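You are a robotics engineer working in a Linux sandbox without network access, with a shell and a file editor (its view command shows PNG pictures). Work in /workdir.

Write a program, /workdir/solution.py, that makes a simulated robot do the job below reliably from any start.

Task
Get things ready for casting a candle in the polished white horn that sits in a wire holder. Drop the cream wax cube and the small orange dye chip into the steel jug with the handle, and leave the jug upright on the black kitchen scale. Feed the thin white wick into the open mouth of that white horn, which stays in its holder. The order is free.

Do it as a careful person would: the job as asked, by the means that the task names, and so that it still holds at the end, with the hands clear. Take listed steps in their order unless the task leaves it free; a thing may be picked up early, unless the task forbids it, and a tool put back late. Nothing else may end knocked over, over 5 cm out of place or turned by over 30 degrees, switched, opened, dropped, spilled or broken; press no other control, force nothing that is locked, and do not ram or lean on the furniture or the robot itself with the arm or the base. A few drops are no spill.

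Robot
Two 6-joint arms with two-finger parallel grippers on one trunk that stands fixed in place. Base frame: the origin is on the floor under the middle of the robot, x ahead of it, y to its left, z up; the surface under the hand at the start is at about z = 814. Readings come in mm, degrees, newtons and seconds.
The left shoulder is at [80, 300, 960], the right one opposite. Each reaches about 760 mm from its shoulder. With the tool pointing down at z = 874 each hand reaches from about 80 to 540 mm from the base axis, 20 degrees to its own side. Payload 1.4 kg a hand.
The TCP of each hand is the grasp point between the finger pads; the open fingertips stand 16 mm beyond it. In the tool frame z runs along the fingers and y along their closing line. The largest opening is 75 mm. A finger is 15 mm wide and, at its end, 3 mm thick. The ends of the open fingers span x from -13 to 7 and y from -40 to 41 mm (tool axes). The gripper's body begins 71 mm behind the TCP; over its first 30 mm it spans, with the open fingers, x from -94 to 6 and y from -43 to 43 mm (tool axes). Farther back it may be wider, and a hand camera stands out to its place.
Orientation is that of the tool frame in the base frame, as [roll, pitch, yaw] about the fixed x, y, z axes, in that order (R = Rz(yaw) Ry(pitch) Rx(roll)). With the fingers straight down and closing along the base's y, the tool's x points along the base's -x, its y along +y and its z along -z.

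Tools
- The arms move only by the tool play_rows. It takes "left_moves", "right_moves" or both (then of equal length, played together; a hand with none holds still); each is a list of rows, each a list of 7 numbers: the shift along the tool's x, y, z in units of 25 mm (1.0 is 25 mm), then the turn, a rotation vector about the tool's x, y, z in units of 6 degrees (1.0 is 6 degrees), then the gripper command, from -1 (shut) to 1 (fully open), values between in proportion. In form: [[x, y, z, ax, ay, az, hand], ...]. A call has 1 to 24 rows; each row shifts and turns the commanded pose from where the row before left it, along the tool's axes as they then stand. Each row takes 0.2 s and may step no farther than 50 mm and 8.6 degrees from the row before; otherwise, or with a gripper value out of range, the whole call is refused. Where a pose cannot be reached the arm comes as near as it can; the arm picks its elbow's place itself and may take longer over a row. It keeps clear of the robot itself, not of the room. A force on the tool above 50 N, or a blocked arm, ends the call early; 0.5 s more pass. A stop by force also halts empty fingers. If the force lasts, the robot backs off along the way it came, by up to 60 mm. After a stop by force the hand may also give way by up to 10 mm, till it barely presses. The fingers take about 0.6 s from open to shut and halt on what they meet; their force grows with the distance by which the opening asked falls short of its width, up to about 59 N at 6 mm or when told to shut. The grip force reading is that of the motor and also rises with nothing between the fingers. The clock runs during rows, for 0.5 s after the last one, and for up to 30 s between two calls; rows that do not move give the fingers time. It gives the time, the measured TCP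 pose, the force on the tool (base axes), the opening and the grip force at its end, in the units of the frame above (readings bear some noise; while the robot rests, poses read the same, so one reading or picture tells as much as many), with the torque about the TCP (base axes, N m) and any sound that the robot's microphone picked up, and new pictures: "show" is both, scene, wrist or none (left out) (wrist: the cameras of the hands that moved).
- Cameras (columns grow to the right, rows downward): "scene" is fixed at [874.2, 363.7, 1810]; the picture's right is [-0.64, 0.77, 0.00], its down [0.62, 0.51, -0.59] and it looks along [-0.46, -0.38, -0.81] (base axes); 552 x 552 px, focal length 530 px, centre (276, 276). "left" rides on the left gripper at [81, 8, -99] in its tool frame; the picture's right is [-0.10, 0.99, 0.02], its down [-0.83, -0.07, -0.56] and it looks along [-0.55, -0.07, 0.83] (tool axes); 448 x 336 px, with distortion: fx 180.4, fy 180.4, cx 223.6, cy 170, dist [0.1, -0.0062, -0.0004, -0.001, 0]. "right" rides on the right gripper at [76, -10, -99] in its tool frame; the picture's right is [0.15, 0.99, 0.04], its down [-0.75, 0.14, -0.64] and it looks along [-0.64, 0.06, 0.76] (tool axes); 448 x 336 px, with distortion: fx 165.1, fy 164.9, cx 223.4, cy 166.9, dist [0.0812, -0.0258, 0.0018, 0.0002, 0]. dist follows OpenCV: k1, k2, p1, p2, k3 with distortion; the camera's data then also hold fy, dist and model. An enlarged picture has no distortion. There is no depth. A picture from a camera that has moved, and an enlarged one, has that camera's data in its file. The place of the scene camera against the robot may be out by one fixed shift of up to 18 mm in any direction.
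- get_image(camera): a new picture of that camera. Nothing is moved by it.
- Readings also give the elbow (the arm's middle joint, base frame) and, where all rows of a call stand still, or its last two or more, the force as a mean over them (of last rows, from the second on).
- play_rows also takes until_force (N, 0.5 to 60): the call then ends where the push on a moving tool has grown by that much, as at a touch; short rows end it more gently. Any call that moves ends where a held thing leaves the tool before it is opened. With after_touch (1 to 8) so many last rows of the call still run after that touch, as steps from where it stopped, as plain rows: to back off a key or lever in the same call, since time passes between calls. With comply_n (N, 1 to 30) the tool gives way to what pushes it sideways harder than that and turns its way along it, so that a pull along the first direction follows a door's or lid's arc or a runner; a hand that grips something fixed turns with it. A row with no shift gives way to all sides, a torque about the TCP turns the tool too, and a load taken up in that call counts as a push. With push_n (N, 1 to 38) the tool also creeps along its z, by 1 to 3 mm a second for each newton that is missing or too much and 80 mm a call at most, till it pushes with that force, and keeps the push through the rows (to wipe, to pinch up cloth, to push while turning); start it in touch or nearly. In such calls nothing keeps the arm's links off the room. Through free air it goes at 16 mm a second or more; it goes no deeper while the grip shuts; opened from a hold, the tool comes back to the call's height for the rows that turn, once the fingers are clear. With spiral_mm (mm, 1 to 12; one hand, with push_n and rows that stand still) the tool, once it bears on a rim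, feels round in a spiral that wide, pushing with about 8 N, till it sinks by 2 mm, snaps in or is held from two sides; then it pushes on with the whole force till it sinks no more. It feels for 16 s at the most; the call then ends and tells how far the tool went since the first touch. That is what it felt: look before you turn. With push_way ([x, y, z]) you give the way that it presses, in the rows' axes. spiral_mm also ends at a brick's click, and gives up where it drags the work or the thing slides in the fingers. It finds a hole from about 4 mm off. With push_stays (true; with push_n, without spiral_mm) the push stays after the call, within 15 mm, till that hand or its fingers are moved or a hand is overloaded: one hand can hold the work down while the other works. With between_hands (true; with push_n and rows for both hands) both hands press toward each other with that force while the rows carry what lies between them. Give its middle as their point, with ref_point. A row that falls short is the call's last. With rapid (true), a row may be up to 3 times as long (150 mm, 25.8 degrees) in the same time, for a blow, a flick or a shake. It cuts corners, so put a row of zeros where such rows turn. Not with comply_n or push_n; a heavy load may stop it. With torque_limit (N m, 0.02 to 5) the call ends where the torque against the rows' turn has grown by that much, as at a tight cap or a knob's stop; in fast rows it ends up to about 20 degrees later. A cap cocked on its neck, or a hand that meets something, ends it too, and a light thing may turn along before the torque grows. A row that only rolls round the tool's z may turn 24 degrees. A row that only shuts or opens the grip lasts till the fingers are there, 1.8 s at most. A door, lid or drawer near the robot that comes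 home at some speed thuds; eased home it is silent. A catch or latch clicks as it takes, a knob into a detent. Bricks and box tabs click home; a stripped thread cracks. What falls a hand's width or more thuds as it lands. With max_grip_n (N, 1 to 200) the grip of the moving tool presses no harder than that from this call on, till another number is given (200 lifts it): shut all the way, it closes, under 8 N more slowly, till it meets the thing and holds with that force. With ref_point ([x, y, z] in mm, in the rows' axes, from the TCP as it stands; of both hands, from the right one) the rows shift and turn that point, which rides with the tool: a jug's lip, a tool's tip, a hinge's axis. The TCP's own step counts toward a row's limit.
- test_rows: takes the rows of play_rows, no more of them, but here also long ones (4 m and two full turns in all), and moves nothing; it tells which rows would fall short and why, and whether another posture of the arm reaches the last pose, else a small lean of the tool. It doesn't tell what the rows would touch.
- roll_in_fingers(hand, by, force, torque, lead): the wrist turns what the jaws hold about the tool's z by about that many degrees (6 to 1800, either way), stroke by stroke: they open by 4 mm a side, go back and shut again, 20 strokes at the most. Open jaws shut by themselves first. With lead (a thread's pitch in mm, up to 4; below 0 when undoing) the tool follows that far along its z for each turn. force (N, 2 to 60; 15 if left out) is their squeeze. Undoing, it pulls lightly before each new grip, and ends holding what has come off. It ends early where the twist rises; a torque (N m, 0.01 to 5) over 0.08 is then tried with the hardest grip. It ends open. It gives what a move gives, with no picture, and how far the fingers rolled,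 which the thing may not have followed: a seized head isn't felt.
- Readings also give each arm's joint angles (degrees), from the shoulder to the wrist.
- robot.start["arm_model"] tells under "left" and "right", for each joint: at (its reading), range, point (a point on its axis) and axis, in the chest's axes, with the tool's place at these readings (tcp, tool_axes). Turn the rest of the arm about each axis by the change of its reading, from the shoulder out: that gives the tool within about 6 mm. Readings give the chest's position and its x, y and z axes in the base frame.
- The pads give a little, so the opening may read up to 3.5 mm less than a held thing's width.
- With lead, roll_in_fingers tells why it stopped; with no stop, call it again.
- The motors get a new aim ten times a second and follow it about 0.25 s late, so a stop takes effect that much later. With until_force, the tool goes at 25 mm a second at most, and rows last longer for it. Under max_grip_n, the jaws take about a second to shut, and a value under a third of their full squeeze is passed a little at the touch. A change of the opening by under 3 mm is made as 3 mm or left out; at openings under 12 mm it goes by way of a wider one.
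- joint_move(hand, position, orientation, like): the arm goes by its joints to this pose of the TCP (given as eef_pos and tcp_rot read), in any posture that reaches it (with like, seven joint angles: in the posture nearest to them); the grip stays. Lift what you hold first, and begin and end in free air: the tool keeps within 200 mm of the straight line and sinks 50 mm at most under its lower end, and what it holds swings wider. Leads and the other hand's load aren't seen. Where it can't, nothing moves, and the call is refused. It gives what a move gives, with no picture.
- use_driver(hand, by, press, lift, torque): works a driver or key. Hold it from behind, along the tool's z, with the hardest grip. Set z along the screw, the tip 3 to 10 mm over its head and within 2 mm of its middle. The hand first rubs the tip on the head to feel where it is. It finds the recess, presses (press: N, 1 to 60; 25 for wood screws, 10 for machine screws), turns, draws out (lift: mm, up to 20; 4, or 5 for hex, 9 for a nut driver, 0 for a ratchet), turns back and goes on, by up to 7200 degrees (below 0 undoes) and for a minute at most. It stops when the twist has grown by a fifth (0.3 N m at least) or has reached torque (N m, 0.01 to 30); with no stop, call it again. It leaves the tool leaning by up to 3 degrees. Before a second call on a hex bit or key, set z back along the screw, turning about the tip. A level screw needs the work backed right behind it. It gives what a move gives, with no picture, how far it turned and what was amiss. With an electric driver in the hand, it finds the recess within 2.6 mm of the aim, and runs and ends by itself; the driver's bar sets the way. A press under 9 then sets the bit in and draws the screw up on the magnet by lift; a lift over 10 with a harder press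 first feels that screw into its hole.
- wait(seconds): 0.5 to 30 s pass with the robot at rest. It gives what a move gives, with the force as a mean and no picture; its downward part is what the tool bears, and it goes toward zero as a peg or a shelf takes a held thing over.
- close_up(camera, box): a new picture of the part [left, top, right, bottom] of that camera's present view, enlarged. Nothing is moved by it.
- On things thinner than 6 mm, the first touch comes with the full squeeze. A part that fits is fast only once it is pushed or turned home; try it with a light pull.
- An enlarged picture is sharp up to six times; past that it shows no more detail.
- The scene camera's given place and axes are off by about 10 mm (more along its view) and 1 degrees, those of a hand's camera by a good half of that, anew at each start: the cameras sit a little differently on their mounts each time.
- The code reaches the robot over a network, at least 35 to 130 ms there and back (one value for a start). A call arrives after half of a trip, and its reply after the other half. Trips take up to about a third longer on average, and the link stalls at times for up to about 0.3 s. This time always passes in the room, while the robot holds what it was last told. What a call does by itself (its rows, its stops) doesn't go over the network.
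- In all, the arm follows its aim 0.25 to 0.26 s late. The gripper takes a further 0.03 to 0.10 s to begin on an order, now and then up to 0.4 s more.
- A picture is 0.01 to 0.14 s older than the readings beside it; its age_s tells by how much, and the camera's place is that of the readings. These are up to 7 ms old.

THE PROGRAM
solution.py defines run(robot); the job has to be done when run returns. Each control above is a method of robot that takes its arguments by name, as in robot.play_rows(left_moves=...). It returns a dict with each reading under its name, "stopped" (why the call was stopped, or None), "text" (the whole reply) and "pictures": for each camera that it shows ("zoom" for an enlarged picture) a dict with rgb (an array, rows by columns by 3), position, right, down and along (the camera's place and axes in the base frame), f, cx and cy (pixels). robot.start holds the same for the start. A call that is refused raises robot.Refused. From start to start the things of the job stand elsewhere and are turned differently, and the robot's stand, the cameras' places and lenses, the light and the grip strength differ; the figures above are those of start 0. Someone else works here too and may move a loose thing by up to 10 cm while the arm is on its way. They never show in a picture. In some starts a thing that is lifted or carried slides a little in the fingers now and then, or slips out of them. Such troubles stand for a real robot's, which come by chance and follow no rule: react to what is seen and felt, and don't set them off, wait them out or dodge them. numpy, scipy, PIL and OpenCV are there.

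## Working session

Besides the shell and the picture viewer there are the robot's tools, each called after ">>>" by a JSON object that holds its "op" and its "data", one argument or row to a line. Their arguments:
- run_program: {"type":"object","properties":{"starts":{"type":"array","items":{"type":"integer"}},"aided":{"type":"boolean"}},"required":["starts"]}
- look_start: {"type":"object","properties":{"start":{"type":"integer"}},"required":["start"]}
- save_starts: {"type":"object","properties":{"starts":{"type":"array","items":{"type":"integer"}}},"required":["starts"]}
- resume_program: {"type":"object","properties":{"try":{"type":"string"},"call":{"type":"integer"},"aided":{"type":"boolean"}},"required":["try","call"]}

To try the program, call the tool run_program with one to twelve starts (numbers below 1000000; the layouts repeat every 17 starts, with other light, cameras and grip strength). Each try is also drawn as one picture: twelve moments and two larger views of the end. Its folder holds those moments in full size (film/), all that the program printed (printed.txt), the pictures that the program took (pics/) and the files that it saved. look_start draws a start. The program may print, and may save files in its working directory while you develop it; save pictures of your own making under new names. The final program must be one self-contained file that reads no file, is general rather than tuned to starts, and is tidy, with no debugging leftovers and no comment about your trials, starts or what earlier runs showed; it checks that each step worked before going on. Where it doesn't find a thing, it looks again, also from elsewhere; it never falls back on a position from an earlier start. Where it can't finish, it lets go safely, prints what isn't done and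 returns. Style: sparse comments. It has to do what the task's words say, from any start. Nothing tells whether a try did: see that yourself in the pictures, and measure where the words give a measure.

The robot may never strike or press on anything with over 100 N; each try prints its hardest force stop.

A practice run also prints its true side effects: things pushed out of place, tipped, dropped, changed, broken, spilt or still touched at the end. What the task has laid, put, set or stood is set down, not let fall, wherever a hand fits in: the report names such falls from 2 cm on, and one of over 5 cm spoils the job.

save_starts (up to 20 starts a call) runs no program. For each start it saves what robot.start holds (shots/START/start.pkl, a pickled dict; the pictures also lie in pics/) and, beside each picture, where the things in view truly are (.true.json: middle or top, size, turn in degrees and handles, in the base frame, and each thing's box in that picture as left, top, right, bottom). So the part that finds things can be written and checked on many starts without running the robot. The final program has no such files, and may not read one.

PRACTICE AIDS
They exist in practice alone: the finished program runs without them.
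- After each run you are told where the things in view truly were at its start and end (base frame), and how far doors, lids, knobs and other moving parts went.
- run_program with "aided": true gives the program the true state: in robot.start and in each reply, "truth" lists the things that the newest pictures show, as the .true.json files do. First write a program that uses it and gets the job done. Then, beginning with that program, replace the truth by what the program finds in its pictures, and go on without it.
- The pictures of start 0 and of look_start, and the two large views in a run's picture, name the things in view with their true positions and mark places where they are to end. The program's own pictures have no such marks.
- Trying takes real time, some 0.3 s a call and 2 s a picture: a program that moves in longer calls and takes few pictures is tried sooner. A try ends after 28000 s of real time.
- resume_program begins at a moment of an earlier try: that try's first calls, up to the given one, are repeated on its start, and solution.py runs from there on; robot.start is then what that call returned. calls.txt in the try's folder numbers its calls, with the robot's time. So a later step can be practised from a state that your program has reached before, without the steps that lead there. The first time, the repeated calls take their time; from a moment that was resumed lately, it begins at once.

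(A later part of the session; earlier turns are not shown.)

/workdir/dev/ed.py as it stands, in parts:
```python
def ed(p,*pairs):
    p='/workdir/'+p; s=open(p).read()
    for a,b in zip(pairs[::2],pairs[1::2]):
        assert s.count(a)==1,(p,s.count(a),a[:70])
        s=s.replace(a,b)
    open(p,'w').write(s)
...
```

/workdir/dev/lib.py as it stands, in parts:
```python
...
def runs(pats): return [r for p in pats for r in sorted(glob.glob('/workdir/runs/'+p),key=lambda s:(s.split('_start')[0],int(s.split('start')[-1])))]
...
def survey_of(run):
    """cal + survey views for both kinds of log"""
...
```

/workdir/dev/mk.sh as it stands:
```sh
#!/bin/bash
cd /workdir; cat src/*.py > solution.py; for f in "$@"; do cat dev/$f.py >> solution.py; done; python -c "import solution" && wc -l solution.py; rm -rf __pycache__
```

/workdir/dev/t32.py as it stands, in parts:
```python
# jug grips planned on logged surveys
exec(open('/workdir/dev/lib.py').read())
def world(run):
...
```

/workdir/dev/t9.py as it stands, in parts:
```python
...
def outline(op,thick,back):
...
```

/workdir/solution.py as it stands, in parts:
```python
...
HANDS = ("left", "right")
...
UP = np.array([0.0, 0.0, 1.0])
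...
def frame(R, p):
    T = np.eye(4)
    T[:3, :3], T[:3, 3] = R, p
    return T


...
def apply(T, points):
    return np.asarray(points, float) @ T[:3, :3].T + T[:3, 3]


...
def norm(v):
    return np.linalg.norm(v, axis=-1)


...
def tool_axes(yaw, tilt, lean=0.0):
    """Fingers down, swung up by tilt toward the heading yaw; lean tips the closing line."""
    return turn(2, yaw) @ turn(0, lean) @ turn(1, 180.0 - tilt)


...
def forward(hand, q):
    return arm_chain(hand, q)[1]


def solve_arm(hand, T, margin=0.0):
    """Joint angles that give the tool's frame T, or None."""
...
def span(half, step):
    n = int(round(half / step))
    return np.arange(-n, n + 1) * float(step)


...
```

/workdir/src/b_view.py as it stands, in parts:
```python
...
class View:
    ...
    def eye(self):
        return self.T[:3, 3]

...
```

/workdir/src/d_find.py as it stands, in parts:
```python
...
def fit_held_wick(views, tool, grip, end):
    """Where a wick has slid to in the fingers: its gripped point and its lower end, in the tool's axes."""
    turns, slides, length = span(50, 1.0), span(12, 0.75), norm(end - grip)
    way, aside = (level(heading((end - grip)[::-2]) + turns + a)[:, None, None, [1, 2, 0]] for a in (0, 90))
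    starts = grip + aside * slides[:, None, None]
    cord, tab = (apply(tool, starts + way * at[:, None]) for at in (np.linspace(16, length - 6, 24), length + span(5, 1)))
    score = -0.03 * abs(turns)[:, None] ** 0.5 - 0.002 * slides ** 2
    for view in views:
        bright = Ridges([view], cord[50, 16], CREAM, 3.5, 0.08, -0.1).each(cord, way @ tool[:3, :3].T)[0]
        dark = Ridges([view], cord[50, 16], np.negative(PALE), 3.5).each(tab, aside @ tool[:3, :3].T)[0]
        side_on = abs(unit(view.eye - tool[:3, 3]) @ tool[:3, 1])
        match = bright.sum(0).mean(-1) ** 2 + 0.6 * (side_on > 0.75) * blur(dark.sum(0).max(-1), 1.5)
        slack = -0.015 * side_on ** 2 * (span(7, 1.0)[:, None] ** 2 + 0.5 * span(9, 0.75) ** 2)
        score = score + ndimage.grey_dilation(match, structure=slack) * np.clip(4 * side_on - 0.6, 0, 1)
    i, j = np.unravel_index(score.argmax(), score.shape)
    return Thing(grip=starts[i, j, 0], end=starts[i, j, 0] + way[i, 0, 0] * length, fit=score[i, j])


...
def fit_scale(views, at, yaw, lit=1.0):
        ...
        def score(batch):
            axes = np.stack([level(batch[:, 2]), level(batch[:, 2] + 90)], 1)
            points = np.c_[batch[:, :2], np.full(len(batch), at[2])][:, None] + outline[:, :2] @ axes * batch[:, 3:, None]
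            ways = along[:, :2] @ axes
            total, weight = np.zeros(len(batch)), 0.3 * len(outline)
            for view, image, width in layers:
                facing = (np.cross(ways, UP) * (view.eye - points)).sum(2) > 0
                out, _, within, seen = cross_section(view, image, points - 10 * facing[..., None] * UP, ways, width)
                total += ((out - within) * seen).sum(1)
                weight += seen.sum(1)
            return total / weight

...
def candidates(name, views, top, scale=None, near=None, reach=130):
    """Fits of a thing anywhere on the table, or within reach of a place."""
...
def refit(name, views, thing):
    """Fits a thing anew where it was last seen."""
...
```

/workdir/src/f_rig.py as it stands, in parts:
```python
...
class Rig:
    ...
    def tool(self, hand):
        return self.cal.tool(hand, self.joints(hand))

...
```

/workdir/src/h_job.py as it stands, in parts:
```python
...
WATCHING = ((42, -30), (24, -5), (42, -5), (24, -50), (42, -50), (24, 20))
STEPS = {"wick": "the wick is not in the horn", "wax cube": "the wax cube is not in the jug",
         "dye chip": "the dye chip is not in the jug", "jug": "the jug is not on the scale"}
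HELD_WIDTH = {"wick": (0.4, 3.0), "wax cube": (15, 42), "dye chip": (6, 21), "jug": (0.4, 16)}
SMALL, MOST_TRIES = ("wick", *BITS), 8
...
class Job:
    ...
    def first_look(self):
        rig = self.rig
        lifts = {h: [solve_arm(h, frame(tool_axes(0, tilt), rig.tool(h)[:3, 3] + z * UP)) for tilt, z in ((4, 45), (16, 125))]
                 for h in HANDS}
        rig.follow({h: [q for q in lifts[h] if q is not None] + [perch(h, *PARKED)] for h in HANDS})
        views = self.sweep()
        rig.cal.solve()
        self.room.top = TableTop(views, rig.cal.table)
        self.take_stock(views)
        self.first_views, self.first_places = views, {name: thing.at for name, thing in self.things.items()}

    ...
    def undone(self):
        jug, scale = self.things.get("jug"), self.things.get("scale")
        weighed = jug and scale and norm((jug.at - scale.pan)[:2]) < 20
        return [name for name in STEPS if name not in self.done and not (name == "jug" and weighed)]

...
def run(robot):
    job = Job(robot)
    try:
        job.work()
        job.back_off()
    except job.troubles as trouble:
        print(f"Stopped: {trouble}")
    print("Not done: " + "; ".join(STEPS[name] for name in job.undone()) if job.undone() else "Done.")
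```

```bash
cd /workdir && cat src/e_room.py src/f_rig.py src/g_plan.py
```

```text
# ---------------------------------------------------------------- what is in the way

def middle_value(layers, seen):
    ranked = np.where(seen[..., None], layers, 9.0)
    ranked.sort(0)
    return np.take_along_axis(ranked, (np.maximum(seen.sum(0) - 1, 0) // 2)[None, ..., None], 0)[0]


def light_and_tint(colour):
    light = colour.mean(-1)
    return abs(light), norm(colour - light[..., None])


def bare_table(views, top, flat):
    """For each stance, a map of the top: 1 where something hides it, 2 where it shows."""
    def colours(view):
        return blur(view.against_wood(), max(view.f / (900 if view.camera == "scene" else 330), 0.3))

    stances, parts = zip(*plane_layers(views, colours, top.grid, top.z).items())
    layers, seen = parts = [np.array(part) for part in zip(*parts)]
    seen &= top.depth(top.grid.xy) > 0
    for limit in (0.5, 0.3):
        usual = middle_value(layers, seen)
        for layer, sight in zip(layers, seen):
            near = np.float32(sight & (norm(layer - usual) < limit))
            cast = cv2.blur((layer - usual) * near[..., None], (51, 51))
            layer -= cast / (cv2.blur(near, (51, 51)) + 0.02)[..., None]
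    usual = middle_value(layers, seen)
    same = seen & [np.hypot(light / 0.2, tint / 0.1) < 1 for light, tint in (light_and_tint(c - usual) for c in layers)]
    light, tint = light_and_tint(usual)
    same &= flat | (cv2.morphologyEx(np.uint8((light < 0.45) & (tint < 0.2)), cv2.MORPH_CLOSE, disc(2)) > 0)
    return dict(zip(stances, np.uint8(seen) + (same & (same.sum(0) > 1))))


def relief(views, grid, top, scale):
    """Heights of what stands on the table: the space through which no camera sees the bare top."""
    flat = box_distance(top.grid.points(scale.at[2]), scale.at, scale.yaw, SCALE_SIZE) < 0 if scale else False
    maps, heights = bare_table(views, top, flat), np.arange(0.0, 260, grid.step)
    filled = [np.zeros(grid.shape)]
    for height in heights[1:]:
        points, votes, shows = grid.points(top.z + height), 0, 0
        for stance, sight in maps.items():
            eye, weight = stance.T[:3, 3], 2 if stance.camera == "scene" else 1
            if eye[2] > top.z + height + 20:
                behind = eye + (points - eye) * (eye[2] - top.z) / (eye[2] - top.z - height)
                code = sample(sight, top.grid.cell(behind), cv2.INTER_NEAREST)
                votes, shows = votes + weight * (code > 0), shows + weight * (code > 1)
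        solid = np.uint8((votes >= 3) & (shows <= 0.26 * votes) & (top.depth(grid.xy) > 0))
        solid = cv2.dilate(cv2.morphologyEx(solid, cv2.MORPH_OPEN, disc(1)), disc(1))
        filled.append(np.where(solid, 1.0, -0.6))
    return heights[np.cumsum(filled, 0).argmax(0)]


def depth_within(space):
    """For a stack of level masks, how many cells it is from each cell to the nearest one outside."""
    flat = np.minimum([cv2.distanceTransform(np.uint8(layer), cv2.DIST_L2, 0) for layer in space], 999) ** 2
    rise = np.arange(len(space), dtype=np.float32)[:, None, None]
    return np.sqrt(np.dstack([(flat + (rise - z) ** 2).min(0) for z in rise]))


def jug_balls():
    foot = np.c_[41 * level(np.arange(0.0, 360, 24)) + (8 - JUG_HEIGHT) * UP, np.full(15, 8.0)]
    return np.vstack([foot, [[0, 0, -20, 44], [0, 0, -50, 46], [0, 0, -76, 49]], np.c_[JUG_HANDLE, np.full(6, 11.0)]])


def wick_balls(foot, tip):
    return np.c_[np.linspace(foot, tip, 9), np.r_[7.0, np.full(8, 2.0)]]


def thing_distance(name, thing, points):
    if name in BITS:
        return box_distance(points, thing.at, thing.yaw, thing.size)
    if name == "scale":
        return box_distance(points, thing.at - SCALE_SIZE[2] / 2 * UP, thing.yaw, SCALE_SIZE)
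    if name == "wick":
        return rod_distance(points, np.array([thing.at, thing.tip])) - 4
    if name == "jug":
        p = apply(inverse(jug_frame(thing)), points)
        wall = norm(p[..., :2]) - thing.radius + np.clip(p[..., 2], -100, 0) / 10
        return np.min([np.hypot(wall, np.maximum(p[..., 2], 0)) - 1, norm(p + [43, 0, 4]) - 6,
                       rod_distance(p, JUG_HANDLE) - 8], 0)
    out, above = norm((points - thing.at)[..., :2]), points[..., 2] - thing.at[2]
    return np.minimum(np.hypot(out - thing.radius, np.maximum(above, 0)) - 2,
                      np.hypot(np.maximum(out - 42, 0), np.maximum(above + 42, 0)))


class Room:
    """The things of the job, each by its shape, and everything else as a field of distances."""

    def __init__(self):
        self.top, self.field, self.things = None, None, {}
        self.grid = Grid(WORK_LOW, WORK_HIGH, 5.0)

    def chart(self, views):
        heights = relief(views, self.grid, self.top, self.things.get("scale"))
        for name, thing in self.things.items():
            out = norm(self.grid.xy - thing.at[:2])
            if name == "horn":
                heights = np.minimum(heights, np.where(out < 62, 25, np.where(out < 130, HORN_HEIGHT - 40, 999)))
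            elif name == "jug":
                heights[(out < 78) | (thing_distance(name, thing, self.grid.points(thing.at[2] - 30)) < 22)] = 0
            else:
                heights[thing_distance(name, thing, self.grid.points(self.top.z + 3)) < 14] = 0
        free = np.arange(0, 300, self.grid.step)[:, None, None] >= heights
        self.field = (depth_within(free) - depth_within(~free)) * self.grid.step

    def distance(self, points, without=()):
        cells = (points - np.r_[self.grid.low, self.top.z]) / self.grid.step
        within = np.clip(cells, 0, np.array(self.field.shape) - 1)
        least = ndimage.map_coordinates(self.field, np.moveaxis(within, -1, 0), order=1)
        least += norm(cells - within) * self.grid.step
        for name, thing in self.things.items():
            if name not in without:
                least = np.minimum(least, thing_distance(name, thing, points))
        return least

    def hide_tall_things(self, view, name, point):
        """Blanks out the jug and the horn where they stand between a camera and a point."""
        ring = level(np.arange(0.0, 360, 30))
        for other, upper, lower, height in (("jug", 39, 48, JUG_HEIGHT), ("horn", 26, 18, 80)):
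            thing = self.things.get(other)
            if thing and other != name and (point is None or norm(thing.at - view.eye) < norm(point - view.eye)):
                view.hide(apply(inverse(view.T), thing.at + np.vstack([upper * ring, lower * ring - height * UP])), 0)
        return view


# ---------------------------------------------------------------- moving and looking

FRICTION = np.array([0.17, 0.58, 0.42, 0.42, 0.3, 0.3])
SAG = np.array([0, 0.0021, 0.0037, 0.014, 0.014, 0])


def sag(hand, q):
    """Degrees by which the soft joints give way to a jug."""
    axes, pivots, T = joint_axes(hand, q)
    return (axes * np.cross(T[:3, 3] - pivots, -UP)).sum(1) * SAG


def stretch(hand, path):
    """How far the tool has gone at each point of a path, turns counted as length."""
    poses = [forward(hand, q) for q in path]
    steps = [max(norm(b[:3, 3] - a[:3, 3]), 250 * np.linalg.norm(b[:3, :3] - a[:3, :3])) for a, b in zip(poses, poses[1:])]
    return np.r_[0, np.cumsum(np.array(steps) + 1e-6)]


def between(path, marks, at):
    return np.array([np.interp(at, marks, column) for column in np.transpose(path)]).T


def evenly(hand, path, step):
    path = between(path, np.arange(len(path)), np.linspace(0, len(path) - 1, 3 * len(path) - 2))
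    marks = stretch(hand, path)
    return between(path, marks, np.linspace(0, marks[-1], int(marks[-1] / step) + 2))


def rows_between(a, b, grip):
    step = to_twist(inverse(a) @ b)
    if norm(step[:3]) > 48 or norm(step[3:]) > 8.3:
        half = a @ from_twist(step / 2)
        return rows_between(a, half, grip) + rows_between(half, b, grip)
    return [[*map(float, step / [25, 25, 25, 6, 6, 6]), grip]]


class Arm:
    """Where an arm is meant to be, and the lead that its command needs against friction and load."""

    def __init__(self, hand, q):
        self.hand, self.grip, self.weight, self.trail = hand, 1.0, 0.0, []
        self.rest_at(q)

    def rest_at(self, q):
        self.goal, self.command = q, forward(self.hand, q)
        self.push, self.trim = np.zeros(6), np.zeros(6)

    def rows_to(self, q, weight):
        self.push = np.clip(self.push + 3 * (q - self.goal), -FRICTION, FRICTION)
        self.trim *= np.exp(-abs(q - self.goal).max() / (150 if weight else 12))
        if weight < self.weight:
            self.trim *= weight / self.weight
        aim = np.clip(q + self.push + self.trim - weight * sag(self.hand, q), JOINT_LOW - 1, JOINT_HIGH + 1)
        self.trail.append(self.goal)
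        before, self.command, self.goal, self.weight = self.command, forward(self.hand, aim), q, weight
        return rows_between(before, self.command, self.grip)


class Rig:
    def __init__(self, robot):
        self.robot, self.now, self.cal = robot, robot.start, Calibration(robot.start)
        self.arms = {hand: Arm(hand, joints_of(self.now, hand)) for hand in HANDS}
        self.finders = {camera: View(picture, camera, self.now) for camera, picture in self.now["pictures"].items()}

    def joints(self, hand):
        return joints_of(self.now, hand)

    def tool(self, hand):
        return self.cal.tool(hand, self.joints(hand))

    def goal(self, hand):
        return self.cal.tool(hand, self.arms[hand].goal)

    def opening(self, hand):
        return self.now[hand + "_opening"]

    def play(self, rows, **options):
        count = max(map(len, rows.values()))
        rows = {h: r + [[0.0] * 6 + r[-1][6:]] * (count - len(r)) for h, r in rows.items()}
        for first in range(0, count, 24):
            self.now = self.robot.play_rows(**{h + "_moves": r[first:first + 24] for h, r in rows.items()}, **options)
            if self.now["stopped"]:
                for hand in rows:
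                    self.arms[hand].rest_at(self.joints(hand))
                    self.arms[hand].weight = 0.0
                raise Trouble(self.now["stopped"])

    def follow(self, paths, speed=32.0, weight=None):
        """Moves the arms through joint paths, easing in and out; speed is in mm a row."""
        paths = {h: evenly(h, [self.arms[h].goal, *path], speed / 4) for h, path in paths.items()}
        steps = max(len(path) for path in paths.values()) / 4
        calls = int(steps / 20) + 1
        count = int(np.ceil(steps / calls))
        pace = np.r_[0.3, 0.7, np.ones(count - 2), 0.7, 0.3] if count > 2 else np.ones(count + 1)
        first = {hand: self.arms[hand].weight for hand in paths}
        for call in range(calls):
            at, rows = (call + np.cumsum(pace) / pace.sum()) / calls, {}
            for hand, path in paths.items():
                weights = first[hand] + at * (0 if weight is None else weight - first[hand])
                points = between(path, np.linspace(0, 1, len(path)), at)
                rows[hand] = [row for q, w in zip(points, weights) for row in self.arms[hand].rows_to(q, w)]
            self.play(rows)
            for hand in paths:
                if norm(self.tool(hand)[:3, 3] - self.goal(hand)[:3, 3]) > 35:
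                    self.arms[hand].goal = self.joints(hand)
                    raise Trouble("something holds the arm back")

    def line(self, hand, T, speed=14.0, weight=None):
        start = self.goal(hand)
        way = to_twist(inverse(start) @ T)
        path = [self.cal.joints(hand, start @ from_twist(way * t), -1.0) for t in np.linspace(0.2, 1, 5)]
        if path[-1] is None:
            raise Trouble("a pose is out of reach")
        self.follow({hand: [q for q in path if q is not None]}, speed, weight)

    def settle(self, hand, point=(0, 0, 8), within=2.0, tries=3):
        """Trims the command till a point of the tool is where it is meant to be; returns the miss."""
        arm = self.arms[hand]
        for attempt in range(tries + 1):
            miss = apply(self.goal(hand), point) - apply(self.tool(hand), point)
            if norm(miss) < within or attempt == tries:
                return miss
            axes, pivots, T = joint_axes(hand, self.joints(hand))
            J = np.vstack([np.radians(np.cross(axes, apply(T, point) - pivots)).T, 2 * axes.T])
            step = np.linalg.solve(J.T @ J + 0.5 * np.eye(6), J[:3].T @ miss)
            arm.trim += 0.8 * step
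            arm.push = np.clip(arm.push + 2 * step, -FRICTION, FRICTION)
            self.play({hand: arm.rows_to(arm.goal, arm.weight) + arm.rows_to(arm.goal, arm.weight)})

    def set_opening(self, hand, mm):
        self.arms[hand].grip = float(np.clip(2 * mm / WIDEST - 1, -1, 1))

    def jaws(self, hand, mm, **options):
        self.set_opening(hand, mm)
        self.play({hand: [[0.0] * 6 + [self.arms[hand].grip]] * 2}, **options)
        return self.opening(hand)

    def picture(self, camera, box=None):
        reply = self.robot.close_up(camera=camera, box=box) if box else self.robot.get_image(camera=camera)
        view = View(reply["pictures"]["zoom" if box else camera], camera, self.now, bool(box))
        self.cal.add(view)
        return view

    def viewfinder(self, camera, **moved):
        """What a camera would have in sight now, or with an arm moved to other joint angles."""
        view = self.finders[camera]
        view.joints, view.opening = {h: self.joints(h) for h in HANDS}, {h: self.opening(h) for h in HANDS}
        for hand, q in moved.items():
            view.joints[hand], view.opening[hand] = q, WIDEST
        if camera == "scene":
            view.T = view.given @ from_twist(self.cal.x[1:7])
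        else:
            view.T = self.cal.tool(camera, view.joints[camera]) @ self.cal.camera_on_tool(camera)
        self.cal.hide_robot(view)
        return view

    def zoom(self, camera, point, radius):
        """An enlarged picture of a ball in the room."""
        view = self.viewfinder(camera)
        dist = self.robot.start["pictures"][camera].get("dist")
        k1, k2 = (0, 0) if dist is None else dist[:2]
        xy = (view.project(point) - view.c) / view.f
        r = min(xy @ xy, 2.5)
        share = np.clip(2 * radius * np.sqrt(1 + r / 2) / view.pixel_mm(point) / view.size[1], 1 / 6, 1.0)
        half = share * view.size / 2
        middle = np.clip(view.c + view.f * xy * (1 + k1 * r + k2 * r * r), half, view.size - half)
        return self.picture(camera, [int(round(edge)) for edge in (*(middle - half), *(middle + half))])


# ---------------------------------------------------------------- choosing grips and ways

def finger_balls():
    balls = []
    for z in (14, 7, 0, -8, -17, -28, -40, -54):
        thick, back = (np.interp(-z, -FINGER[:, 0], FINGER[:, k]) for k in (1, 2))
        r = max(thick / 2, 2.0)
        balls += [(x, s * r, z, r) for s in (1, -1) for x in np.linspace(back + r, FINGER_FACE - r, 3 + (z < 1))]
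    return np.array(balls)


FINGER_BALLS = finger_balls()
BODY_BALLS = np.vstack([lattice([-76, -44, -12], [-40, -14, 14, 40], [-83], [20]),
                        [[-44, 0, -122, 38], [20, 0, -118, 12], [50, 0, -116, 12]]])
DRAWN_UP = np.array([0.0, 0.0, 68.0, 82.0, 0.0, 0.0])
WICK_GRIP, RIM_GRIP, JUG_TAPER = np.array([0.0, 0.0, 4.0]), np.array([0.0, 0.0, 6.0]), 4.5
RELAY_COST = 13.0


def perch(hand, swing, tilt, out, yaw):
    """The highest pose at a place over the table; angles count toward the hand's own side."""
    place = (arm_root(hand) + out * level(SIDE[hand] * swing)) * [1, 1, 0]
    poses = (frame(tool_axes(SIDE[hand] * yaw, tilt), place + z * UP) for z in range(1250, 900, -5))
    return next(q for q in (solve_arm(hand, T) for T in poses) if q is not None)


def placed(R, point, at):
    """The pose with axes R that brings a point of the tool to a place."""
    return frame(R, at - R @ point)


def rim_pinch(yaw, tilt, side, radius):
    """The pose, from the middle of a jug's rim, that has its wall between the fingers."""
    return placed(tool_axes(yaw, tilt, side * JUG_TAPER), RIM_GRIP, radius * level(yaw + 90 * side) - 12 * UP)


def carried(balls, T):
    return np.c_[apply(T, balls[:, :3]), balls[:, 3]]


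def strain(path):
    slack = np.minimum(np.array(path) - JOINT_LOW, JOINT_HIGH - np.array(path)).min(0)
    return 0.3 * np.maximum([8, 8, 20, 6, 15, 10] - slack, 0).sum()


def crowding(room, want):
    return 30 * (max(want - room, 0) / want) ** 2 + 4 * max(4 - room, 0)


class Planner:
    def __init__(self, rig, room):
        self.rig, self.room, self.cal = rig, room, rig.cal

    def balls(self, hand, path, opening, load=None):
        """Balls that fill an arm along a path: first those that may come down to the table, then the rest."""
        low = FINGER_BALLS + np.outer(np.sign(FINGER_BALLS[:, 1]), [0, opening / 2, 0, 0])
        low = low if load is None else np.vstack([load, low])
        on_tool = np.vstack([low, BODY_BALLS, np.r_[self.cal.mount[hand][:3, 3] + [7, 0, -9], 22]])
        out = []
        for q in path:
            chain, T = arm_chain(hand, q + self.cal.offsets(hand, q))
            links = between(chain, np.arange(4), np.r_[0.6, 0.8, np.linspace(1, 2, 8), 2.5, 3])
            out.append(np.vstack([carried(on_tool, T), np.c_[links, np.full(len(links), 38.0)]]))
        return np.array(out) + np.r_[self.cal.root_shift(hand), 0], len(low)

    def clearance(self, hand, path, opening, without=(), load=None):
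        balls, low = self.balls(hand, path, opening, load)
        room = self.room.distance(balls[..., :3], without)
        over_table = balls[..., 2] - self.room.top.z + 30 * (np.arange(balls.shape[1]) < low)
        other = self.balls(OTHER[hand], [self.rig.arms[OTHER[hand]].goal], WIDEST)[0][0, ::3]
        apart = (norm(balls[:, ::2, None, :3] - other[:, :3]) - other[:, 3] - balls[:, ::2, 3:]).min((1, 2))
        return np.minimum((np.minimum(room, over_table) - balls[..., 3]).min(1), apart - 15)

    def cheapest(self, options, without=(), want=24.0):
        """The option whose poses are best reached with most room around the arm."""
        reachable, best = [], None
        for option in options:
            option.path = []
            for T in option.poses:
                option.path.append(self.cal.joints(option.hand, T, 2.0))
                if option.path[-1] is None:
                    break
            else:
                option.cost += strain(option.path)
                reachable.append(option)
        for option in sorted(reachable, key=lambda o: o.cost):
            if best and option.cost >= best.cost:
                break
            option.room = self.clearance(option.hand, option.path, option.opening, without,
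                                         getattr(option, "load", None)).min()
            option.cost += crowding(option.room, want)
            if option.room > -2 and (not best or option.cost < best.cost):
                best = option
        return best

    def route(self, hand, goal, opening, load=None):
        """Waypoints through free air, raised or drawn in as far as needed."""
        def detours(q):
            drawn = np.r_[q[0], DRAWN_UP[1:]]
            return [q, q - [0, 7, 0, 0, 0, 0], q - [0, 18, 0, 0, 0, 0], (q + drawn) / 2, drawn]

        start, best = self.rig.arms[hand].goal, (np.inf, None)
        ways = [evenly(hand, [start, a, b, goal], 18.0) for a in detours(start) for b in detours(goal)]
        for way in sorted(ways, key=len):
            if len(way) >= best[0]:
                break
            room = self.clearance(hand, way, opening, (), load)
            cost = len(way) + (np.maximum(40 - room, 0) ** 2 / 80 + 4 * np.maximum(12 - room, 0)).sum()
            if load is not None:
                over = self.room.top.depth([self.cal.tool(hand, q)[:3, 3] for q in way])
                cost += np.clip(1 - over / 110, 0, 1.5).sum() * 4
            best = min(best, (cost, way), key=lambda pair: pair[0])
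        return best[1][1:]

    def drop(self, hand, jug, point, opening):
        options, toward = [], heading(jug.at - arm_root(hand))
        for off, tilt, depth in lattice(span(45, 15), np.arange(10, 80, 6), [6, -6, -16]):
            T = placed(tool_axes(toward + off, tilt), point, jug.at - depth * UP)
            options.append(Thing(hand=hand, poses=[T, shifted(T, 25 * UP), shifted(T, 60 * UP)], opening=opening,
                                 cost=0.03 * abs(off) + 0.12 * abs(tilt - 22) + 0.6 * (6 - depth)))
        return self.cheapest(options, want=11.0)

    def bit_grip(self, name):
        bit, options = self.room.things[name], []
        for hand in HANDS:
            drop = self.drop(hand, self.room.things["jug"], np.array([0, 0, 8.0]), bit.size[1] + 10)
            toward, height = heading(bit.at - arm_root(hand)), bit.size[2]
            for face, skew, tilt, lean in lattice(range(4), [0, -14, 14], np.arange(0, 46, 7.5), [0, -14, 14]):
                yaw, width = bit.yaw + 90 * face + skew, bit.size[int(face + 1) % 2]
                if not drop or abs(wrap(yaw - toward)) > 105:
                    continue
                for gap in (12, 6):
                    opening = width * (1 + abs(skew) / 70) + 2 * gap
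                    T = placed(tool_axes(yaw, tilt, lean), [tilt / 12 - height / 12, 0, 16 - 0.45 * height], bit.at)
                    tips = apply(T, lattice([-7, 7], [-opening / 2, opening / 2], [FINGER_TIP]))
                    T[2, 3] += bit.at[2] - height / 3 - 1 - tips[:, 2].min()
                    cost = (drop.cost + 0.03 * abs(wrap(yaw - toward)) + 0.12 * abs(tilt - 10) + 0.4 * abs(skew)
                            + 9 * abs(lean) / height + 12 - gap)
                    options.append(Thing(hand=hand, poses=[shifted(T, z * UP) for z in (0, height + 14, 65, 95)],
                                         opening=opening, width=width, cost=cost))
        return self.cheapest(options, (name,))

    def feed(self, hand, grip, end):
        """Poses that lead the lower end of a held wick into the horn, deepest first."""
        mouth, options = self.room.things["horn"].at, []
        toward, length = heading(mouth - arm_root(hand)), norm(end - grip)
        for off, tilt in lattice(span(40, 10), np.arange(30, 112, 4)):
            R = tool_axes(toward + off, tilt)
            way = R @ unit(end - grip)
            slant = np.degrees(np.arccos(np.clip(-way[2], -1, 1)))
            for above in (21, 28, 36) if slant < 42 else ():
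                sunk = min(length + above / way[2], 30 / max(norm(way[:2]), 0.01))
                entry = mouth - 0.55 * sunk * way * [1, 1, 0]
                places = [entry + sunk * way, mouth - 12 * UP, mouth + 14 * UP, mouth + 36 * UP]
                wish = unit(level(toward) * 0.2 - UP)
                cost = 0.04 * abs(off) + 25 * norm(way - wish) + 0.25 * max(62 - sunk, 0)
                if sunk > 18:
                    options.append(Thing(hand=hand, poses=[placed(R, end, p) for p in places], opening=16, cost=cost))
        return self.cheapest(options, ("wick",), 11.0)

    def wick_grip(self):
        wick, options, feeds = self.room.things["wick"], [], {}
        at = wick.tip + 17 * unit(wick.at - wick.tip)
        for hand in HANDS:
            toward = heading(at - arm_root(hand))
            for tilt, off, opening in lattice(np.arange(36, 72, 5.5), span(60, 10), [40, 26]):
                R = tool_axes(toward + off, tilt)
                T = placed(R, WICK_GRIP, at)
                if (hand, tilt) not in feeds:
                    feeds[hand, tilt] = self.feed(hand, WICK_GRIP, apply(inverse(T), wick.at))
                if feeds[hand, tilt]:
                    back = -level(toward + off)
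                    ways = (0, 60 * UP, 22 * back + 20 * UP, 40 * back + 75 * UP)
                    options.append(Thing(hand=hand, poses=[shifted(T, ways[k]) for k in (0, 2, 1, 3)], opening=opening,
                                         cost=feeds[hand, tilt].cost + 0.04 * abs(off) + 0.3 * (40 - opening)))
        return self.cheapest(options, ("wick",))

    def setting(self, hand, side, tilt, rim, radius):
        """The best pose to hold a jug by one side of its rim when that is at a place."""
        options, toward = [], heading(rim - arm_root(hand))
        for yaw in toward + span(40, 10):
            T = shifted(rim_pinch(yaw, tilt, side, radius), rim)
            options.append(Thing(hand=hand, poses=[T, shifted(T, 45 * UP)], opening=30, cost=0.03 * abs(yaw - toward)))
        return self.cheapest(options, ("jug",))

    def jug_grip(self, spot):
        """A pinch on the rim from which the jug can be stood on a spot."""
        jug, options, settings = self.room.things["jug"], [], {}
        for hand in HANDS:
            toward = heading(jug.at - arm_root(hand))
            for around, half, side, tilt in lattice(np.arange(34, 140, 8), [1, -1], [1, -1], np.arange(12, 70, 6)):
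                yaw = half * around - 90 * side
                off = wrap(jug.yaw + yaw - toward)
                if abs(off) > 85:
                    continue
                if (hand, side, tilt) not in settings:
                    settings[hand, side, tilt] = self.setting(hand, side, tilt, spot + JUG_HEIGHT * UP, jug.radius)
                if settings[hand, side, tilt]:
                    T = jug_frame(jug) @ rim_pinch(yaw, tilt, side, jug.radius)
                    cost = (0.04 * abs(off) + np.interp(tilt, [12, 24, 36, 66], [2, 0, 2, 38])
                            + np.interp(around, [34, 80, 112, 138], [3, 0, 2, 10]))
                    options.append(Thing(hand=hand, poses=[shifted(T, z * jug.axis) for z in (0, 40, 20, 70)],
                                         opening=30, cost=cost + settings[hand, side, tilt].cost))
        return self.cheapest(options, want=11.0)

    def carry(self, hand, hold, rim):
        """A low way for the jug, which sits in the tool at hold, to over the place of its rim."""
        start, options = self.rig.goal(hand) @ hold, []
        load, way = carried(jug_balls(), hold), (rim - start[:3, 3]) * [1, 1, 0]
        facing = heading(self.rig.goal(hand)[:3, 1]) - 90
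        t = np.linspace(0, 1, int(norm(way) / 25) + 3)
        for off, bow, lift in lattice(span(40, 20), span(120, 40), [42, 60, 90, 170]):
            swing = wrap(heading(rim - arm_root(hand)) + off - facing)
            places = start[:3, 3] + np.outer(t, way) + np.outer(4 * t * (1 - t), bow * np.cross(UP, unit(way)))
            places[:, 2] = self.room.top.z + JUG_HEIGHT + lift
            poses = [frame(turn(2, heading(start[:, 0]) + swing * s), p) @ inverse(hold) for s, p in zip(t, places)]
            edge = np.maximum(90 - self.room.top.depth(places), 0).mean()
            options.append(Thing(hand=hand, poses=poses, opening=8, load=load,
                                 cost=0.03 * abs(off) + 0.04 * abs(bow) + 0.25 * (lift - 42) + 0.5 * edge))
        return self.cheapest(options, ("scale",), 26.0)

    def relay_spots(self):
        """Free places on the way from the jug to the scale; those that both hands reach come first."""
        jug, pan = self.room.things["jug"].at, self.room.things["scale"].pan
        spots = Grid(WORK_LOW, WORK_HIGH, 20.0).points(self.room.top.z).reshape(-1, 3)
        foot = spots[:, None] + np.vstack([30 * level(np.arange(0.0, 360, 45)), [0, 0, 0]]) + 5 * UP
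        free = (self.room.distance(foot, ("jug",)).min(1) > 35) & (self.room.top.depth(spots) > 100)
        spots = spots[free & (norm((spots - pan)[:, :2]) < norm((jug - pan)[:2]) - 60)]
        reach = np.max([norm((spots - arm_root(hand))[:, :2]) for hand in HANDS], 0)
        return spots[np.argsort(norm(spots - pan) + 0.7 * norm(spots - jug) + 2 * np.maximum(reach, 520))][:15:5]

    def jug_move(self):
        """A grip that brings the jug to the scale or, if that is awkward, to a place on the way."""
        best = None
        for relay in [None, *self.relay_spots()]:
            grip = self.jug_grip(self.room.things["scale"].pan if relay is None else relay)
            if grip:
                grip.relay, grip.cost = relay, grip.cost + RELAY_COST * (relay is not None)
                best = grip if not best or grip.cost < best.cost else best
            if best and best.cost < RELAY_COST + 8:
                break
        return best
```

```bash
cd /workdir && dev/mk.sh && awk 'length>120 {print FILENAME": "FNR": "length}' src/*.py && cat > dev/unused.py <<'E'
import ast,re,collections
src=open('/workdir/solution.py').read()
t=ast.parse(src)
words=collections.Counter(re.findall(r'[A-Za-z_]\w*',src))
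defs=[]
for n in ast.walk(t):
    if isinstance(n,(ast.FunctionDef,ast.ClassDef)): defs.append(n.name)
    if isinstance(n,ast.alias): defs.append((n.asname or n.name).split('.')[0])
    if isinstance(n,ast.Name) and isinstance(n.ctx,ast.Store): defs.append(n.id)
    if isinstance(n,ast.Attribute) and isinstance(n.ctx,ast.Store): defs.append(n.attr)
print('once',sorted({d for d in defs if words[d]==1}))
loads={n.attr for n in ast.walk(t) if isinstance(n,ast.Attribute) and isinstance(n.ctx,ast.Load)}
print('attr never loaded',{n.attr for n in ast.walk(t) if isinstance(n,ast.Attribute) and isinstance(n.ctx,ast.Store)}-loads)
for f in ast.walk(t):
    if isinstance(f,ast.FunctionDef):
        st={n.id for n in ast.walk(f) if isinstance(n,ast.Name) and isinstance(n.ctx,ast.Store)}|{a.arg for a in f.args.args}
        ld={n.id for n in ast.walk(f) if isinstance(n,ast.Name) and isinstance(n.ctx,ast.Load)}
        u=st-ld-{'_','self'}
        if u: print(f.name,u)
E
python dev/unused.py; grep -n "#" solution.py
```

```text
1943 solution.py
src/d_find.py: 208: 122
src/d_find.py: 336: 122
src/f_rig.py: 18: 123
src/h_job.py: 43: 126
once ['__call__']
attr never loaded set()
22:# ---------------------------------------------------------------- geometry
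96:# ---------------------------------------------------------------- the arms
155:# Sections of one finger in the tool's axes: z, thickness, lowest x.
172:# ---------------------------------------------------------------- pictures
319:# ---------------------------------------------------------------- where the cameras and fingers really are
622:# ---------------------------------------------------------------- finding things
1036:# ---------------------------------------------------------------- what is in the way
1162:# ---------------------------------------------------------------- moving and looking
1332:# ---------------------------------------------------------------- choosing grips and ways
1576:# ---------------------------------------------------------------- the job
1601:    # -- looking
1688:    # -- getting about
1766:    # -- the steps
1881:    # -- order and recovery
```

```bash
cd /workdir && python - <<'E'
import sys
sys.path.insert(0,'/workdir/dev')
from ed import *
ed('src/d_find.py',
"""    cord, tab = (apply(tool, starts + way * at[:, None]) for at in (np.linspace(16, length - 6, 24), length + span(5, 1)))
""",
"""    cord = apply(tool, starts + way * np.linspace(16, length - 6, 24)[:, None])
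    tab = apply(tool, starts + way * (length + span(5, 1))[:, None])
""",
"""            points = np.c_[batch[:, :2], np.full(len(batch), at[2])][:, None] + outline[:, :2] @ axes * batch[:, 3:, None]
            ways = along[:, :2] @ axes
""",
"""            centre = np.c_[batch[:, :2], np.full(len(batch), at[2])]
            points, ways = centre[:, None] + outline[:, :2] @ axes * batch[:, 3:, None], along[:, :2] @ axes
""")
ed('src/f_rig.py',
"""    poses = [forward(hand, q) for q in path]
    steps = [max(norm(b[:3, 3] - a[:3, 3]), 250 * np.linalg.norm(b[:3, :3] - a[:3, :3])) for a, b in zip(poses, poses[1:])]
""",
"""    changes = np.diff([forward(hand, q) for q in path], axis=0)
    steps = [max(norm(change[:3, 3]), 250 * np.linalg.norm(change[:3, :3])) for change in changes]
""")
ed('src/h_job.py',
"""        rig = self.rig
        lifts = {h: [solve_arm(h, frame(tool_axes(0, tilt), rig.tool(h)[:3, 3] + z * UP)) for tilt, z in ((4, 45), (16, 125))]
                 for h in HANDS}
""",
"""        rig, rise = self.rig, ((tool_axes(0, 4), 45 * UP), (tool_axes(0, 16), 125 * UP))
        lifts = {h: [solve_arm(h, frame(R, rig.tool(h)[:3, 3] + up)) for R, up in rise] for h in HANDS}
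""",
"""STEPS = {"wick": "the wick is not in the horn", "wax cube": "the wax cube is not in the jug",
         "dye chip": "the dye chip is not in the jug", "jug": "the jug is not on the scale"}
""",
"""STEPS = {"wick": "wick into the horn", "wax cube": "wax cube into the jug",
         "dye chip": "dye chip into the jug", "jug": "jug onto the scale"}
""",
"""    print("Not done: " + "; ".join(STEPS[name] for name in job.undone()) if job.undone() else "Done.")
""",
"""    left = ", ".join(STEPS[name] for name in job.undone())
    print(f"Not done, or not confirmed: {left}." if left else "Done.")
""")
E
dev/mk.sh && awk 'length>120' solution.py; cat dev/lib.py; cat dev/t32.py | head -40; cat dev/tail.py
```

```text
1944 solution.py
import os
os.environ['OPENBLAS_NUM_THREADS']='1'
import glob,pickle,sys,time,itertools
for _f in sorted(glob.glob('/workdir/src/*.py')): exec(compile(open(_f).read(),_f,'exec'))
sys.path.insert(0,'/workdir/dev')
from mont import mont
import copyreg; copyreg.pickle(WeakKeyDictionary,lambda w:(WeakKeyDictionary,(),None,None,iter(list(w.items()))))
cv2.setNumThreads(1)
np.set_printoptions(precision=1,suppress=True,linewidth=220)
def runs(pats): return [r for p in pats for r in sorted(glob.glob('/workdir/runs/'+p),key=lambda s:(s.split('_start')[0],int(s.split('start')[-1])))]
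def load(run):
    L=pickle.load(open(run+'/log.pkl','rb'))
    for p in L:
        if p['rgb'].ndim<3: p['rgb']=cv2.imdecode(p['rgb'],1)
    return L
def mkview(p):
    v=View(p,p['cam'],p['now'],bool(p['box'])); v.tag=p['tag']; v.truth=p.get('truth'); return v
def bgr(v): return v.rgb[...,::-1].copy()
def dots(im,uv,c=(0,255,0),r=1):
    for u in np.reshape(uv,(-1,2)): cv2.circle(im,tuple(np.clip(u*8,-9e4,9e4).round().astype(int)),int(r*8),c,-1,cv2.LINE_AA,3)
def upright(v,im): return cv2.resize(im,(336,336),interpolation=cv2.INTER_AREA) if v.camera=='scene' else im[::-1,::-1].copy()
def true_jug(T):
    J=T['big wax jug']; c=np.array(J['centre'])-level(J['yaw'])*(J['size'][0]-J['size'][1])/2; c[2]=J['foot_top_z'][1]
    return c,J['yaw'],J['size'][2]
def true_mouth(T):
    H=T['polished horn']; m=np.array(H['centre'])+level(H['yaw'])*(-H['size'][0]/2+H['size'][1]/2); m[2]=H['foot_top_z'][1]
    return m,H['yaw']
def later(cal,L,rx,reg=True):
    import re; out=[]
    for p in L[25:]:
        if re.fullmatch(rx,p['tag']):
            v=mkview(p); cal.add(v); out.append(v)
            if reg and v.camera!='scene' and v.stance.sheet is None: cal.register(v)
    return out
def survey_of(run):
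    """cal + survey views for both kinds of log"""
    if not os.path.exists(run+'/cal.pkl'):
        L=load(run); st=dict(L[0]['now'],pictures={p['cam']:p for p in L[:3]}); cal=Calibration(st)
        n=next(i for i,p in enumerate(L) if i>3 and p['cam']=='scene' and bool(p['box'])==(os.path.basename(run)<'014'))+1
        V=[mkview(p) for p in L[3:n]]
        for v in V: cal.add(v)
        cal.solve(); pickle.dump((cal,[None]*3+V),open(run+'/cal.pkl','wb'))
    cal,V=pickle.load(open(run+'/cal.pkl','rb'))
    return cal,V[3:],V[-1].truth
def pics(cal,L,idx):
    out=[mkview(L[i]) for i in idx]
    for v in out: cal.add(v)
    return out
def crop(v,im,P,mm,n=160):
    uv=v.project(P); r=mm/v.pixel_mm(P); s=n/(2*r)*(1 if v.camera=='scene' else -1)
    return cv2.warpAffine(im,np.array([[s,0,n/2-s*uv[0]],[0,s,n/2-s*uv[1]]]),(n,n),flags=cv2.INTER_CUBIC)
# jug grips planned on logged surveys
exec(open('/workdir/dev/lib.py').read())
def world(run):
    cal,V,T=survey_of(run)
    if not os.path.exists(run+'/room2.pkl'):
        room=Room(); room.top=TableTop(V,cal.table)
        for n in ("jug","horn","scale",*SMALL):
            for v in V: room.hide_tall_things(v,n,None)
            t=best_of(candidates(n,V,room.top),0.8*LEAST_FIT[n])
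            if t: room.things[n]=t
        room.chart(V); pickle.dump(room,open(run+'/room2.pkl','wb'))
    room=pickle.load(open(run+'/room2.pkl','rb'))
    rig=Thing(cal=cal,arms={h:Arm(h,perch(h,*PARKED)) for h in HANDS}); return Planner(rig,room)
def opt(o):
    if not o: return 'NONE'
    R = o.poses[0]; tilt = np.degrees(np.arccos(-R[2, 2])); yaw = heading(R[:3, 1]) - 90
    return f"{o.hand} t{tilt:.0f} off{wrap(yaw-heading(R[:3,3]-arm_root(o.hand))):.0f} room{o.room:.1f} cost{o.cost:.0f}"
if __name__=='__main__' and 't32' in sys.argv[0]:
  for run in runs(sys.argv[1:]):
    P=world(run); j=P.room.things['jug']; t=time.time(); g=P.jug_move()
    print(run[-11:],opt(g),g and g.relay,g and f"around {wrap(heading(g.poses[0][:3,3]-j.at)-j.yaw):.0f}",f'{time.time()-t:.1f}s')


# ======== dev logging
import pickle, time, traceback, functools
np.set_printoptions(precision=1, suppress=True, linewidth=220)
DEV = Thing(log=None, T={}, pics=[], tag='start', job=None, depth=0, hook=None)
TN = {"wax cube": "wax cube", "dye chip": "dye chip", "wick": "tabbed wick", "jug": "big wax jug", "horn": "polished horn", "scale": "kitchen scale"}
def log(*a):
    print(f"{DEV.job.rig.now['time_s']:6.1f}" if DEV.job else '', ' ' * DEV.depth, *a, file=DEV.log, flush=True)
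def true_at(name):
    t = DEV.T.get(TN[name])
    if not t: return None
    c = np.array(t['centre'])
    if name in ('jug', 'horn'):
        c = c - level(t['yaw']) * (t['size'][0] - t['size'][1]) / 2; c[2] = t['foot_top_z'][1]
    if name == 'scale': c[2] = t['foot_top_z'][1]
    return c
def err(name, t):
    if not t: return 'None'
    c = true_at(name); at = (t.at + t.tip) / 2 if name == 'wick' else t.at
    y = ''
    if c is not None and name in (*BITS, 'jug'): y = f" dyaw {wrap(t.yaw - DEV.T[TN[name]]['yaw'], 90 if name in BITS else 360):.0f}"
    return f"{t.at} fit {t.fit:.2f}" + ('' if c is None else f' err {at - c}{y}') + (f' size {t.size}' if name in BITS else '')
def opt(o):
    if not o: return 'NONE'
    R = o.poses[0]; tilt = np.degrees(np.arccos(-R[2, 2])); yaw = heading(R[:3, 1]) - 90
    return f"{o.hand} at {R[:3,3]} t{tilt:.0f} off{wrap(yaw-heading(R[:3,3]-arm_root(o.hand))):.0f} o{o.opening:.0f} room{o.room:.0f} cost{o.cost:.0f}"
class Spy:
    def __init__(s, robot):
        s.r = robot; s.start = robot.start; s.Refused = robot.Refused; s.now = robot.start; s.n = 0
        s.keep(robot.start, None, None)
    def keep(s, r, cam, box):
        for t in r.get('truth') or []:
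            if t['name'] != 'polished horn' or t['name'] not in DEV.T or norm(np.subtract(t['centre'], DEV.T[t['name']]['centre'])) < 110: DEV.T[t['name']] = t
        for c, p in (r.get('pictures') or {}).items():
            p = dict(p); p.update(cam=cam or c, box=box, tag=DEV.tag, truth=dict(DEV.T), call=s.n, now={k: v for k, v in s.now.items() if k not in ('pictures', 'truth')})
            p['rgb'] = cv2.imencode('.png', np.ascontiguousarray(p['rgb'], np.uint8))[1]
            DEV.pics.append(p)
    def get_image(s, camera): s.n += 1; r = s.r.get_image(camera=camera); s.keep(r, camera, None); return r
    def close_up(s, camera, box): s.n += 1; r = s.r.close_up(camera=camera, box=box); s.keep(r, camera, box); return r
    def wait(s, **k): s.n += 1; s.now = s.r.wait(**k); return s.now
    def play_rows(s, **k):
        s.n += 1; s.now = r = s.r.play_rows(**k)
        extra = [l for l in r['text'].split('\n') if not l.startswith(('left_', 'right_', 'chest', 'time_s', 'left joints', 'right joints'))]
        if extra: log('!! call', s.n, extra)
        return r
def spy(owner, fn, after=None, before=None):
    f = owner[fn] if isinstance(owner, dict) else getattr(owner, fn)
    @functools.wraps(f)
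    def g(*a, **k):
        if before: before(*a, **k)
        DEV.depth += 1
        try: r = f(*a, **k)
        finally: DEV.depth -= 1
        if after: after(r, *a, **k)
        return r
    if isinstance(owner, dict): owner[fn] = g
    else: setattr(owner, fn, g)
def tag(t): DEV.tag = t; log('==', t, 'call', DEV.job.rig.robot.n, 'pic', len(DEV.pics))
def cams(views): return ''.join(v.camera[0] for v in views) if len(views) < 9 else len(views)
for _f in ('drop_in', 'feed_wick', 'stand_jug'): spy(Job, _f, before=lambda s, n: tag(n))
spy(Job, 'sweep', before=lambda s, *a: tag('survey'))
spy(Job, 'back_off', before=lambda s: (tag('back'), log(traceback.format_exc(limit=-2)[-400:] if sys.exc_info()[0] else '')))
spy(Job, 'choose', lambda r, s, n, *a: log('choose', n, opt(r)))
spy(Job, 'travel', lambda r, s, h, q, *a, **k: abs(q - perch(h, *PARKED)).max() > .1 and log('travel', h, s.rig.tool(h)[:3, 3], 'lag', s.rig.tool(h)[:3, 3] - s.rig.goal(h)[:3, 3], 'open', s.rig.opening(h)))
spy(Calibration, 'solve', lambda r, s: log('solve', round(r), 'table', round(s.table, 1), DEV.T.get('wax cube', {}).get('foot_top_z'), 'L', s.x[13:19], 'R', s.x[28:34]))
spy(globals(), 'candidates', lambda r, n, v, *a, **k: log('cands', n, cams(v), ' | '.join(err(n, t) for t in sorted(r, key=lambda t: -t.fit)[:2])))
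spy(globals(), 'refit', lambda r, n, v, *a, **k: log('refit', n, cams(v), 'pic', len(DEV.pics), err(n, r)))
def _held(r, v, tool, grip, end):
    t = DEV.T.get('tabbed wick'); c = apply(tool, r.end + 51 * unit(r.grip - r.end)); c0 = apply(tool, end + 51 * unit(grip - end))
    log('held wick', cams(v), 'pic', len(DEV.pics), f'fit {r.fit:.2f}', 'dgrip', r.grip - grip, 'dend', r.end - end, *(('err', c - t['centre'], 'nominal', c0 - t['centre']) if t else ()))
spy(globals(), 'fit_held_wick', _held)
spy(Rig, 'settle', lambda r, s, h, *a, **k: log('settle', r, 'F', s.now[h + '_ft_force'], 'open', s.opening(h)))
spy(Rig, 'jaws', lambda r, s, h, mm, **k: log('jaws', round(mm), '->', r, s.now[h + '_finger_force'], 'call', s.robot.n))
spy(Planner, 'carry', lambda r, *a: log('carry', opt(r)))
for _f in ('feed', 'drop'): spy(Planner, _f, lambda r, *a, _f=_f: DEV.job.held and log(_f, opt(r)))
spy(Planner, 'route', lambda r, s, h, q, o, load=None: (lambda c: c.min() < 14 and log('TIGHT route', len(r), c.min().round(), c.argmin()))(s.clearance(h, r, o, (), load)))
spy(Job, '__init__', lambda r, s, robot: setattr(DEV, 'job', s))
import sys
_run = run
def run(robot):
    DEV.log = open('log.txt', 'w'); t0 = time.process_time()
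    try: _run(Spy(robot))
    except Exception: log(traceback.format_exc()); print('CRASH', traceback.format_exc()[-300:])
    finally:
        log('cpu', round(time.process_time() - t0), 'pics', len(DEV.pics)); pickle.dump(DEV.pics, open('log.pkl', 'wb'))
```

```bash
cd /workdir && cat > dev/t36.py <<'E'
exec(open('/workdir/dev/t32.py').read())
import traceback
run=runs(['021_start75'])[0]
P=world(run); cal,V,T=survey_of(run)
for n,t in P.room.things.items():
    for views in ([],[V[0]],[V[-1]]):
        for what,f in (('refit',lambda: refit(n,views,t).fit),('cands',lambda: [round(float(c.fit),2) for c in candidates(n,views,P.room.top,P.room.things['scale'],t.at)])):
            try: print(n,len(views),what,f())
            except Exception: print(n,len(views),what,'CRASH',traceback.format_exc(limit=-1))
print(fit_held_wick([],np.eye(4),np.array([0,0,4.]),np.array([-60,0,60.])))
E
python dev/t36.py 2>&1 | tail -60
```

```text
jug 0 refit 0.0
jug 0 cands []
jug 1 refit 0.5807488560676575
jug 1 cands [0.61, 0.1, 0.1]
jug 1 refit 0.6063570976257324
jug 1 cands [0.66, 0.17]
horn 0 refit 0.0
horn 0 cands []
horn 1 refit 0.10814741081009062
horn 1 cands []
horn 1 refit 0.4587141628761322
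horn 1 cands []
scale 0 refit 0.0
scale 0 cands []
scale 1 refit 0.610828
scale 1 cands [0.61]
scale 1 refit 0.63488895
scale 1 cands [0.64, 0.17]
wick 0 refit 0.0
wick 0 cands []
wick 1 refit 0.24056338
wick 1 cands [0.25, 0.23, 0.18, 0.02, 0.05]
wick 1 refit 0.57599247
wick 1 cands [0.34, 0.41, 0.15, 0.25, 0.29]
wax cube 0 refit 0.0
wax cube 0 cands []
wax cube 1 refit 0.699168915397931
wax cube 1 cands [0.71, 0.15, 0.12, 0.42, 0.46, 0.69, 0.15]
wax cube 1 refit 0.5317031614281409
wax cube 1 cands [0.53, 0.27]
dye chip 0 refit 0.0
dye chip 0 cands []
dye chip 1 refit 0.511027803324902
dye chip 1 cands [0.57]
dye chip 1 refit 0.6279582371833601
dye chip 1 cands [0.63, 0.01, 0.01]
namespace(grip=array([0., 0., 4.]), end=array([-60.,   0.,  60.]), fit=np.float64(-0.0))
```

```bash
cd /workdir && cp -r src /tmp/src_bak_ctx4 && df -h /workdir | tail -1; tail -12 solution.py
```

```text
/dev/vda        252G   11G   71G  13% /
                upset = True


def run(robot):
    job = Job(robot)
    try:
        job.work()
        job.back_off()
    except job.troubles as trouble:
        print(f"Stopped: {trouble}")
    left = ", ".join(STEPS[name] for name in job.undone())
    print(f"Not done, or not confirmed: {left}." if left else "Done.")
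```

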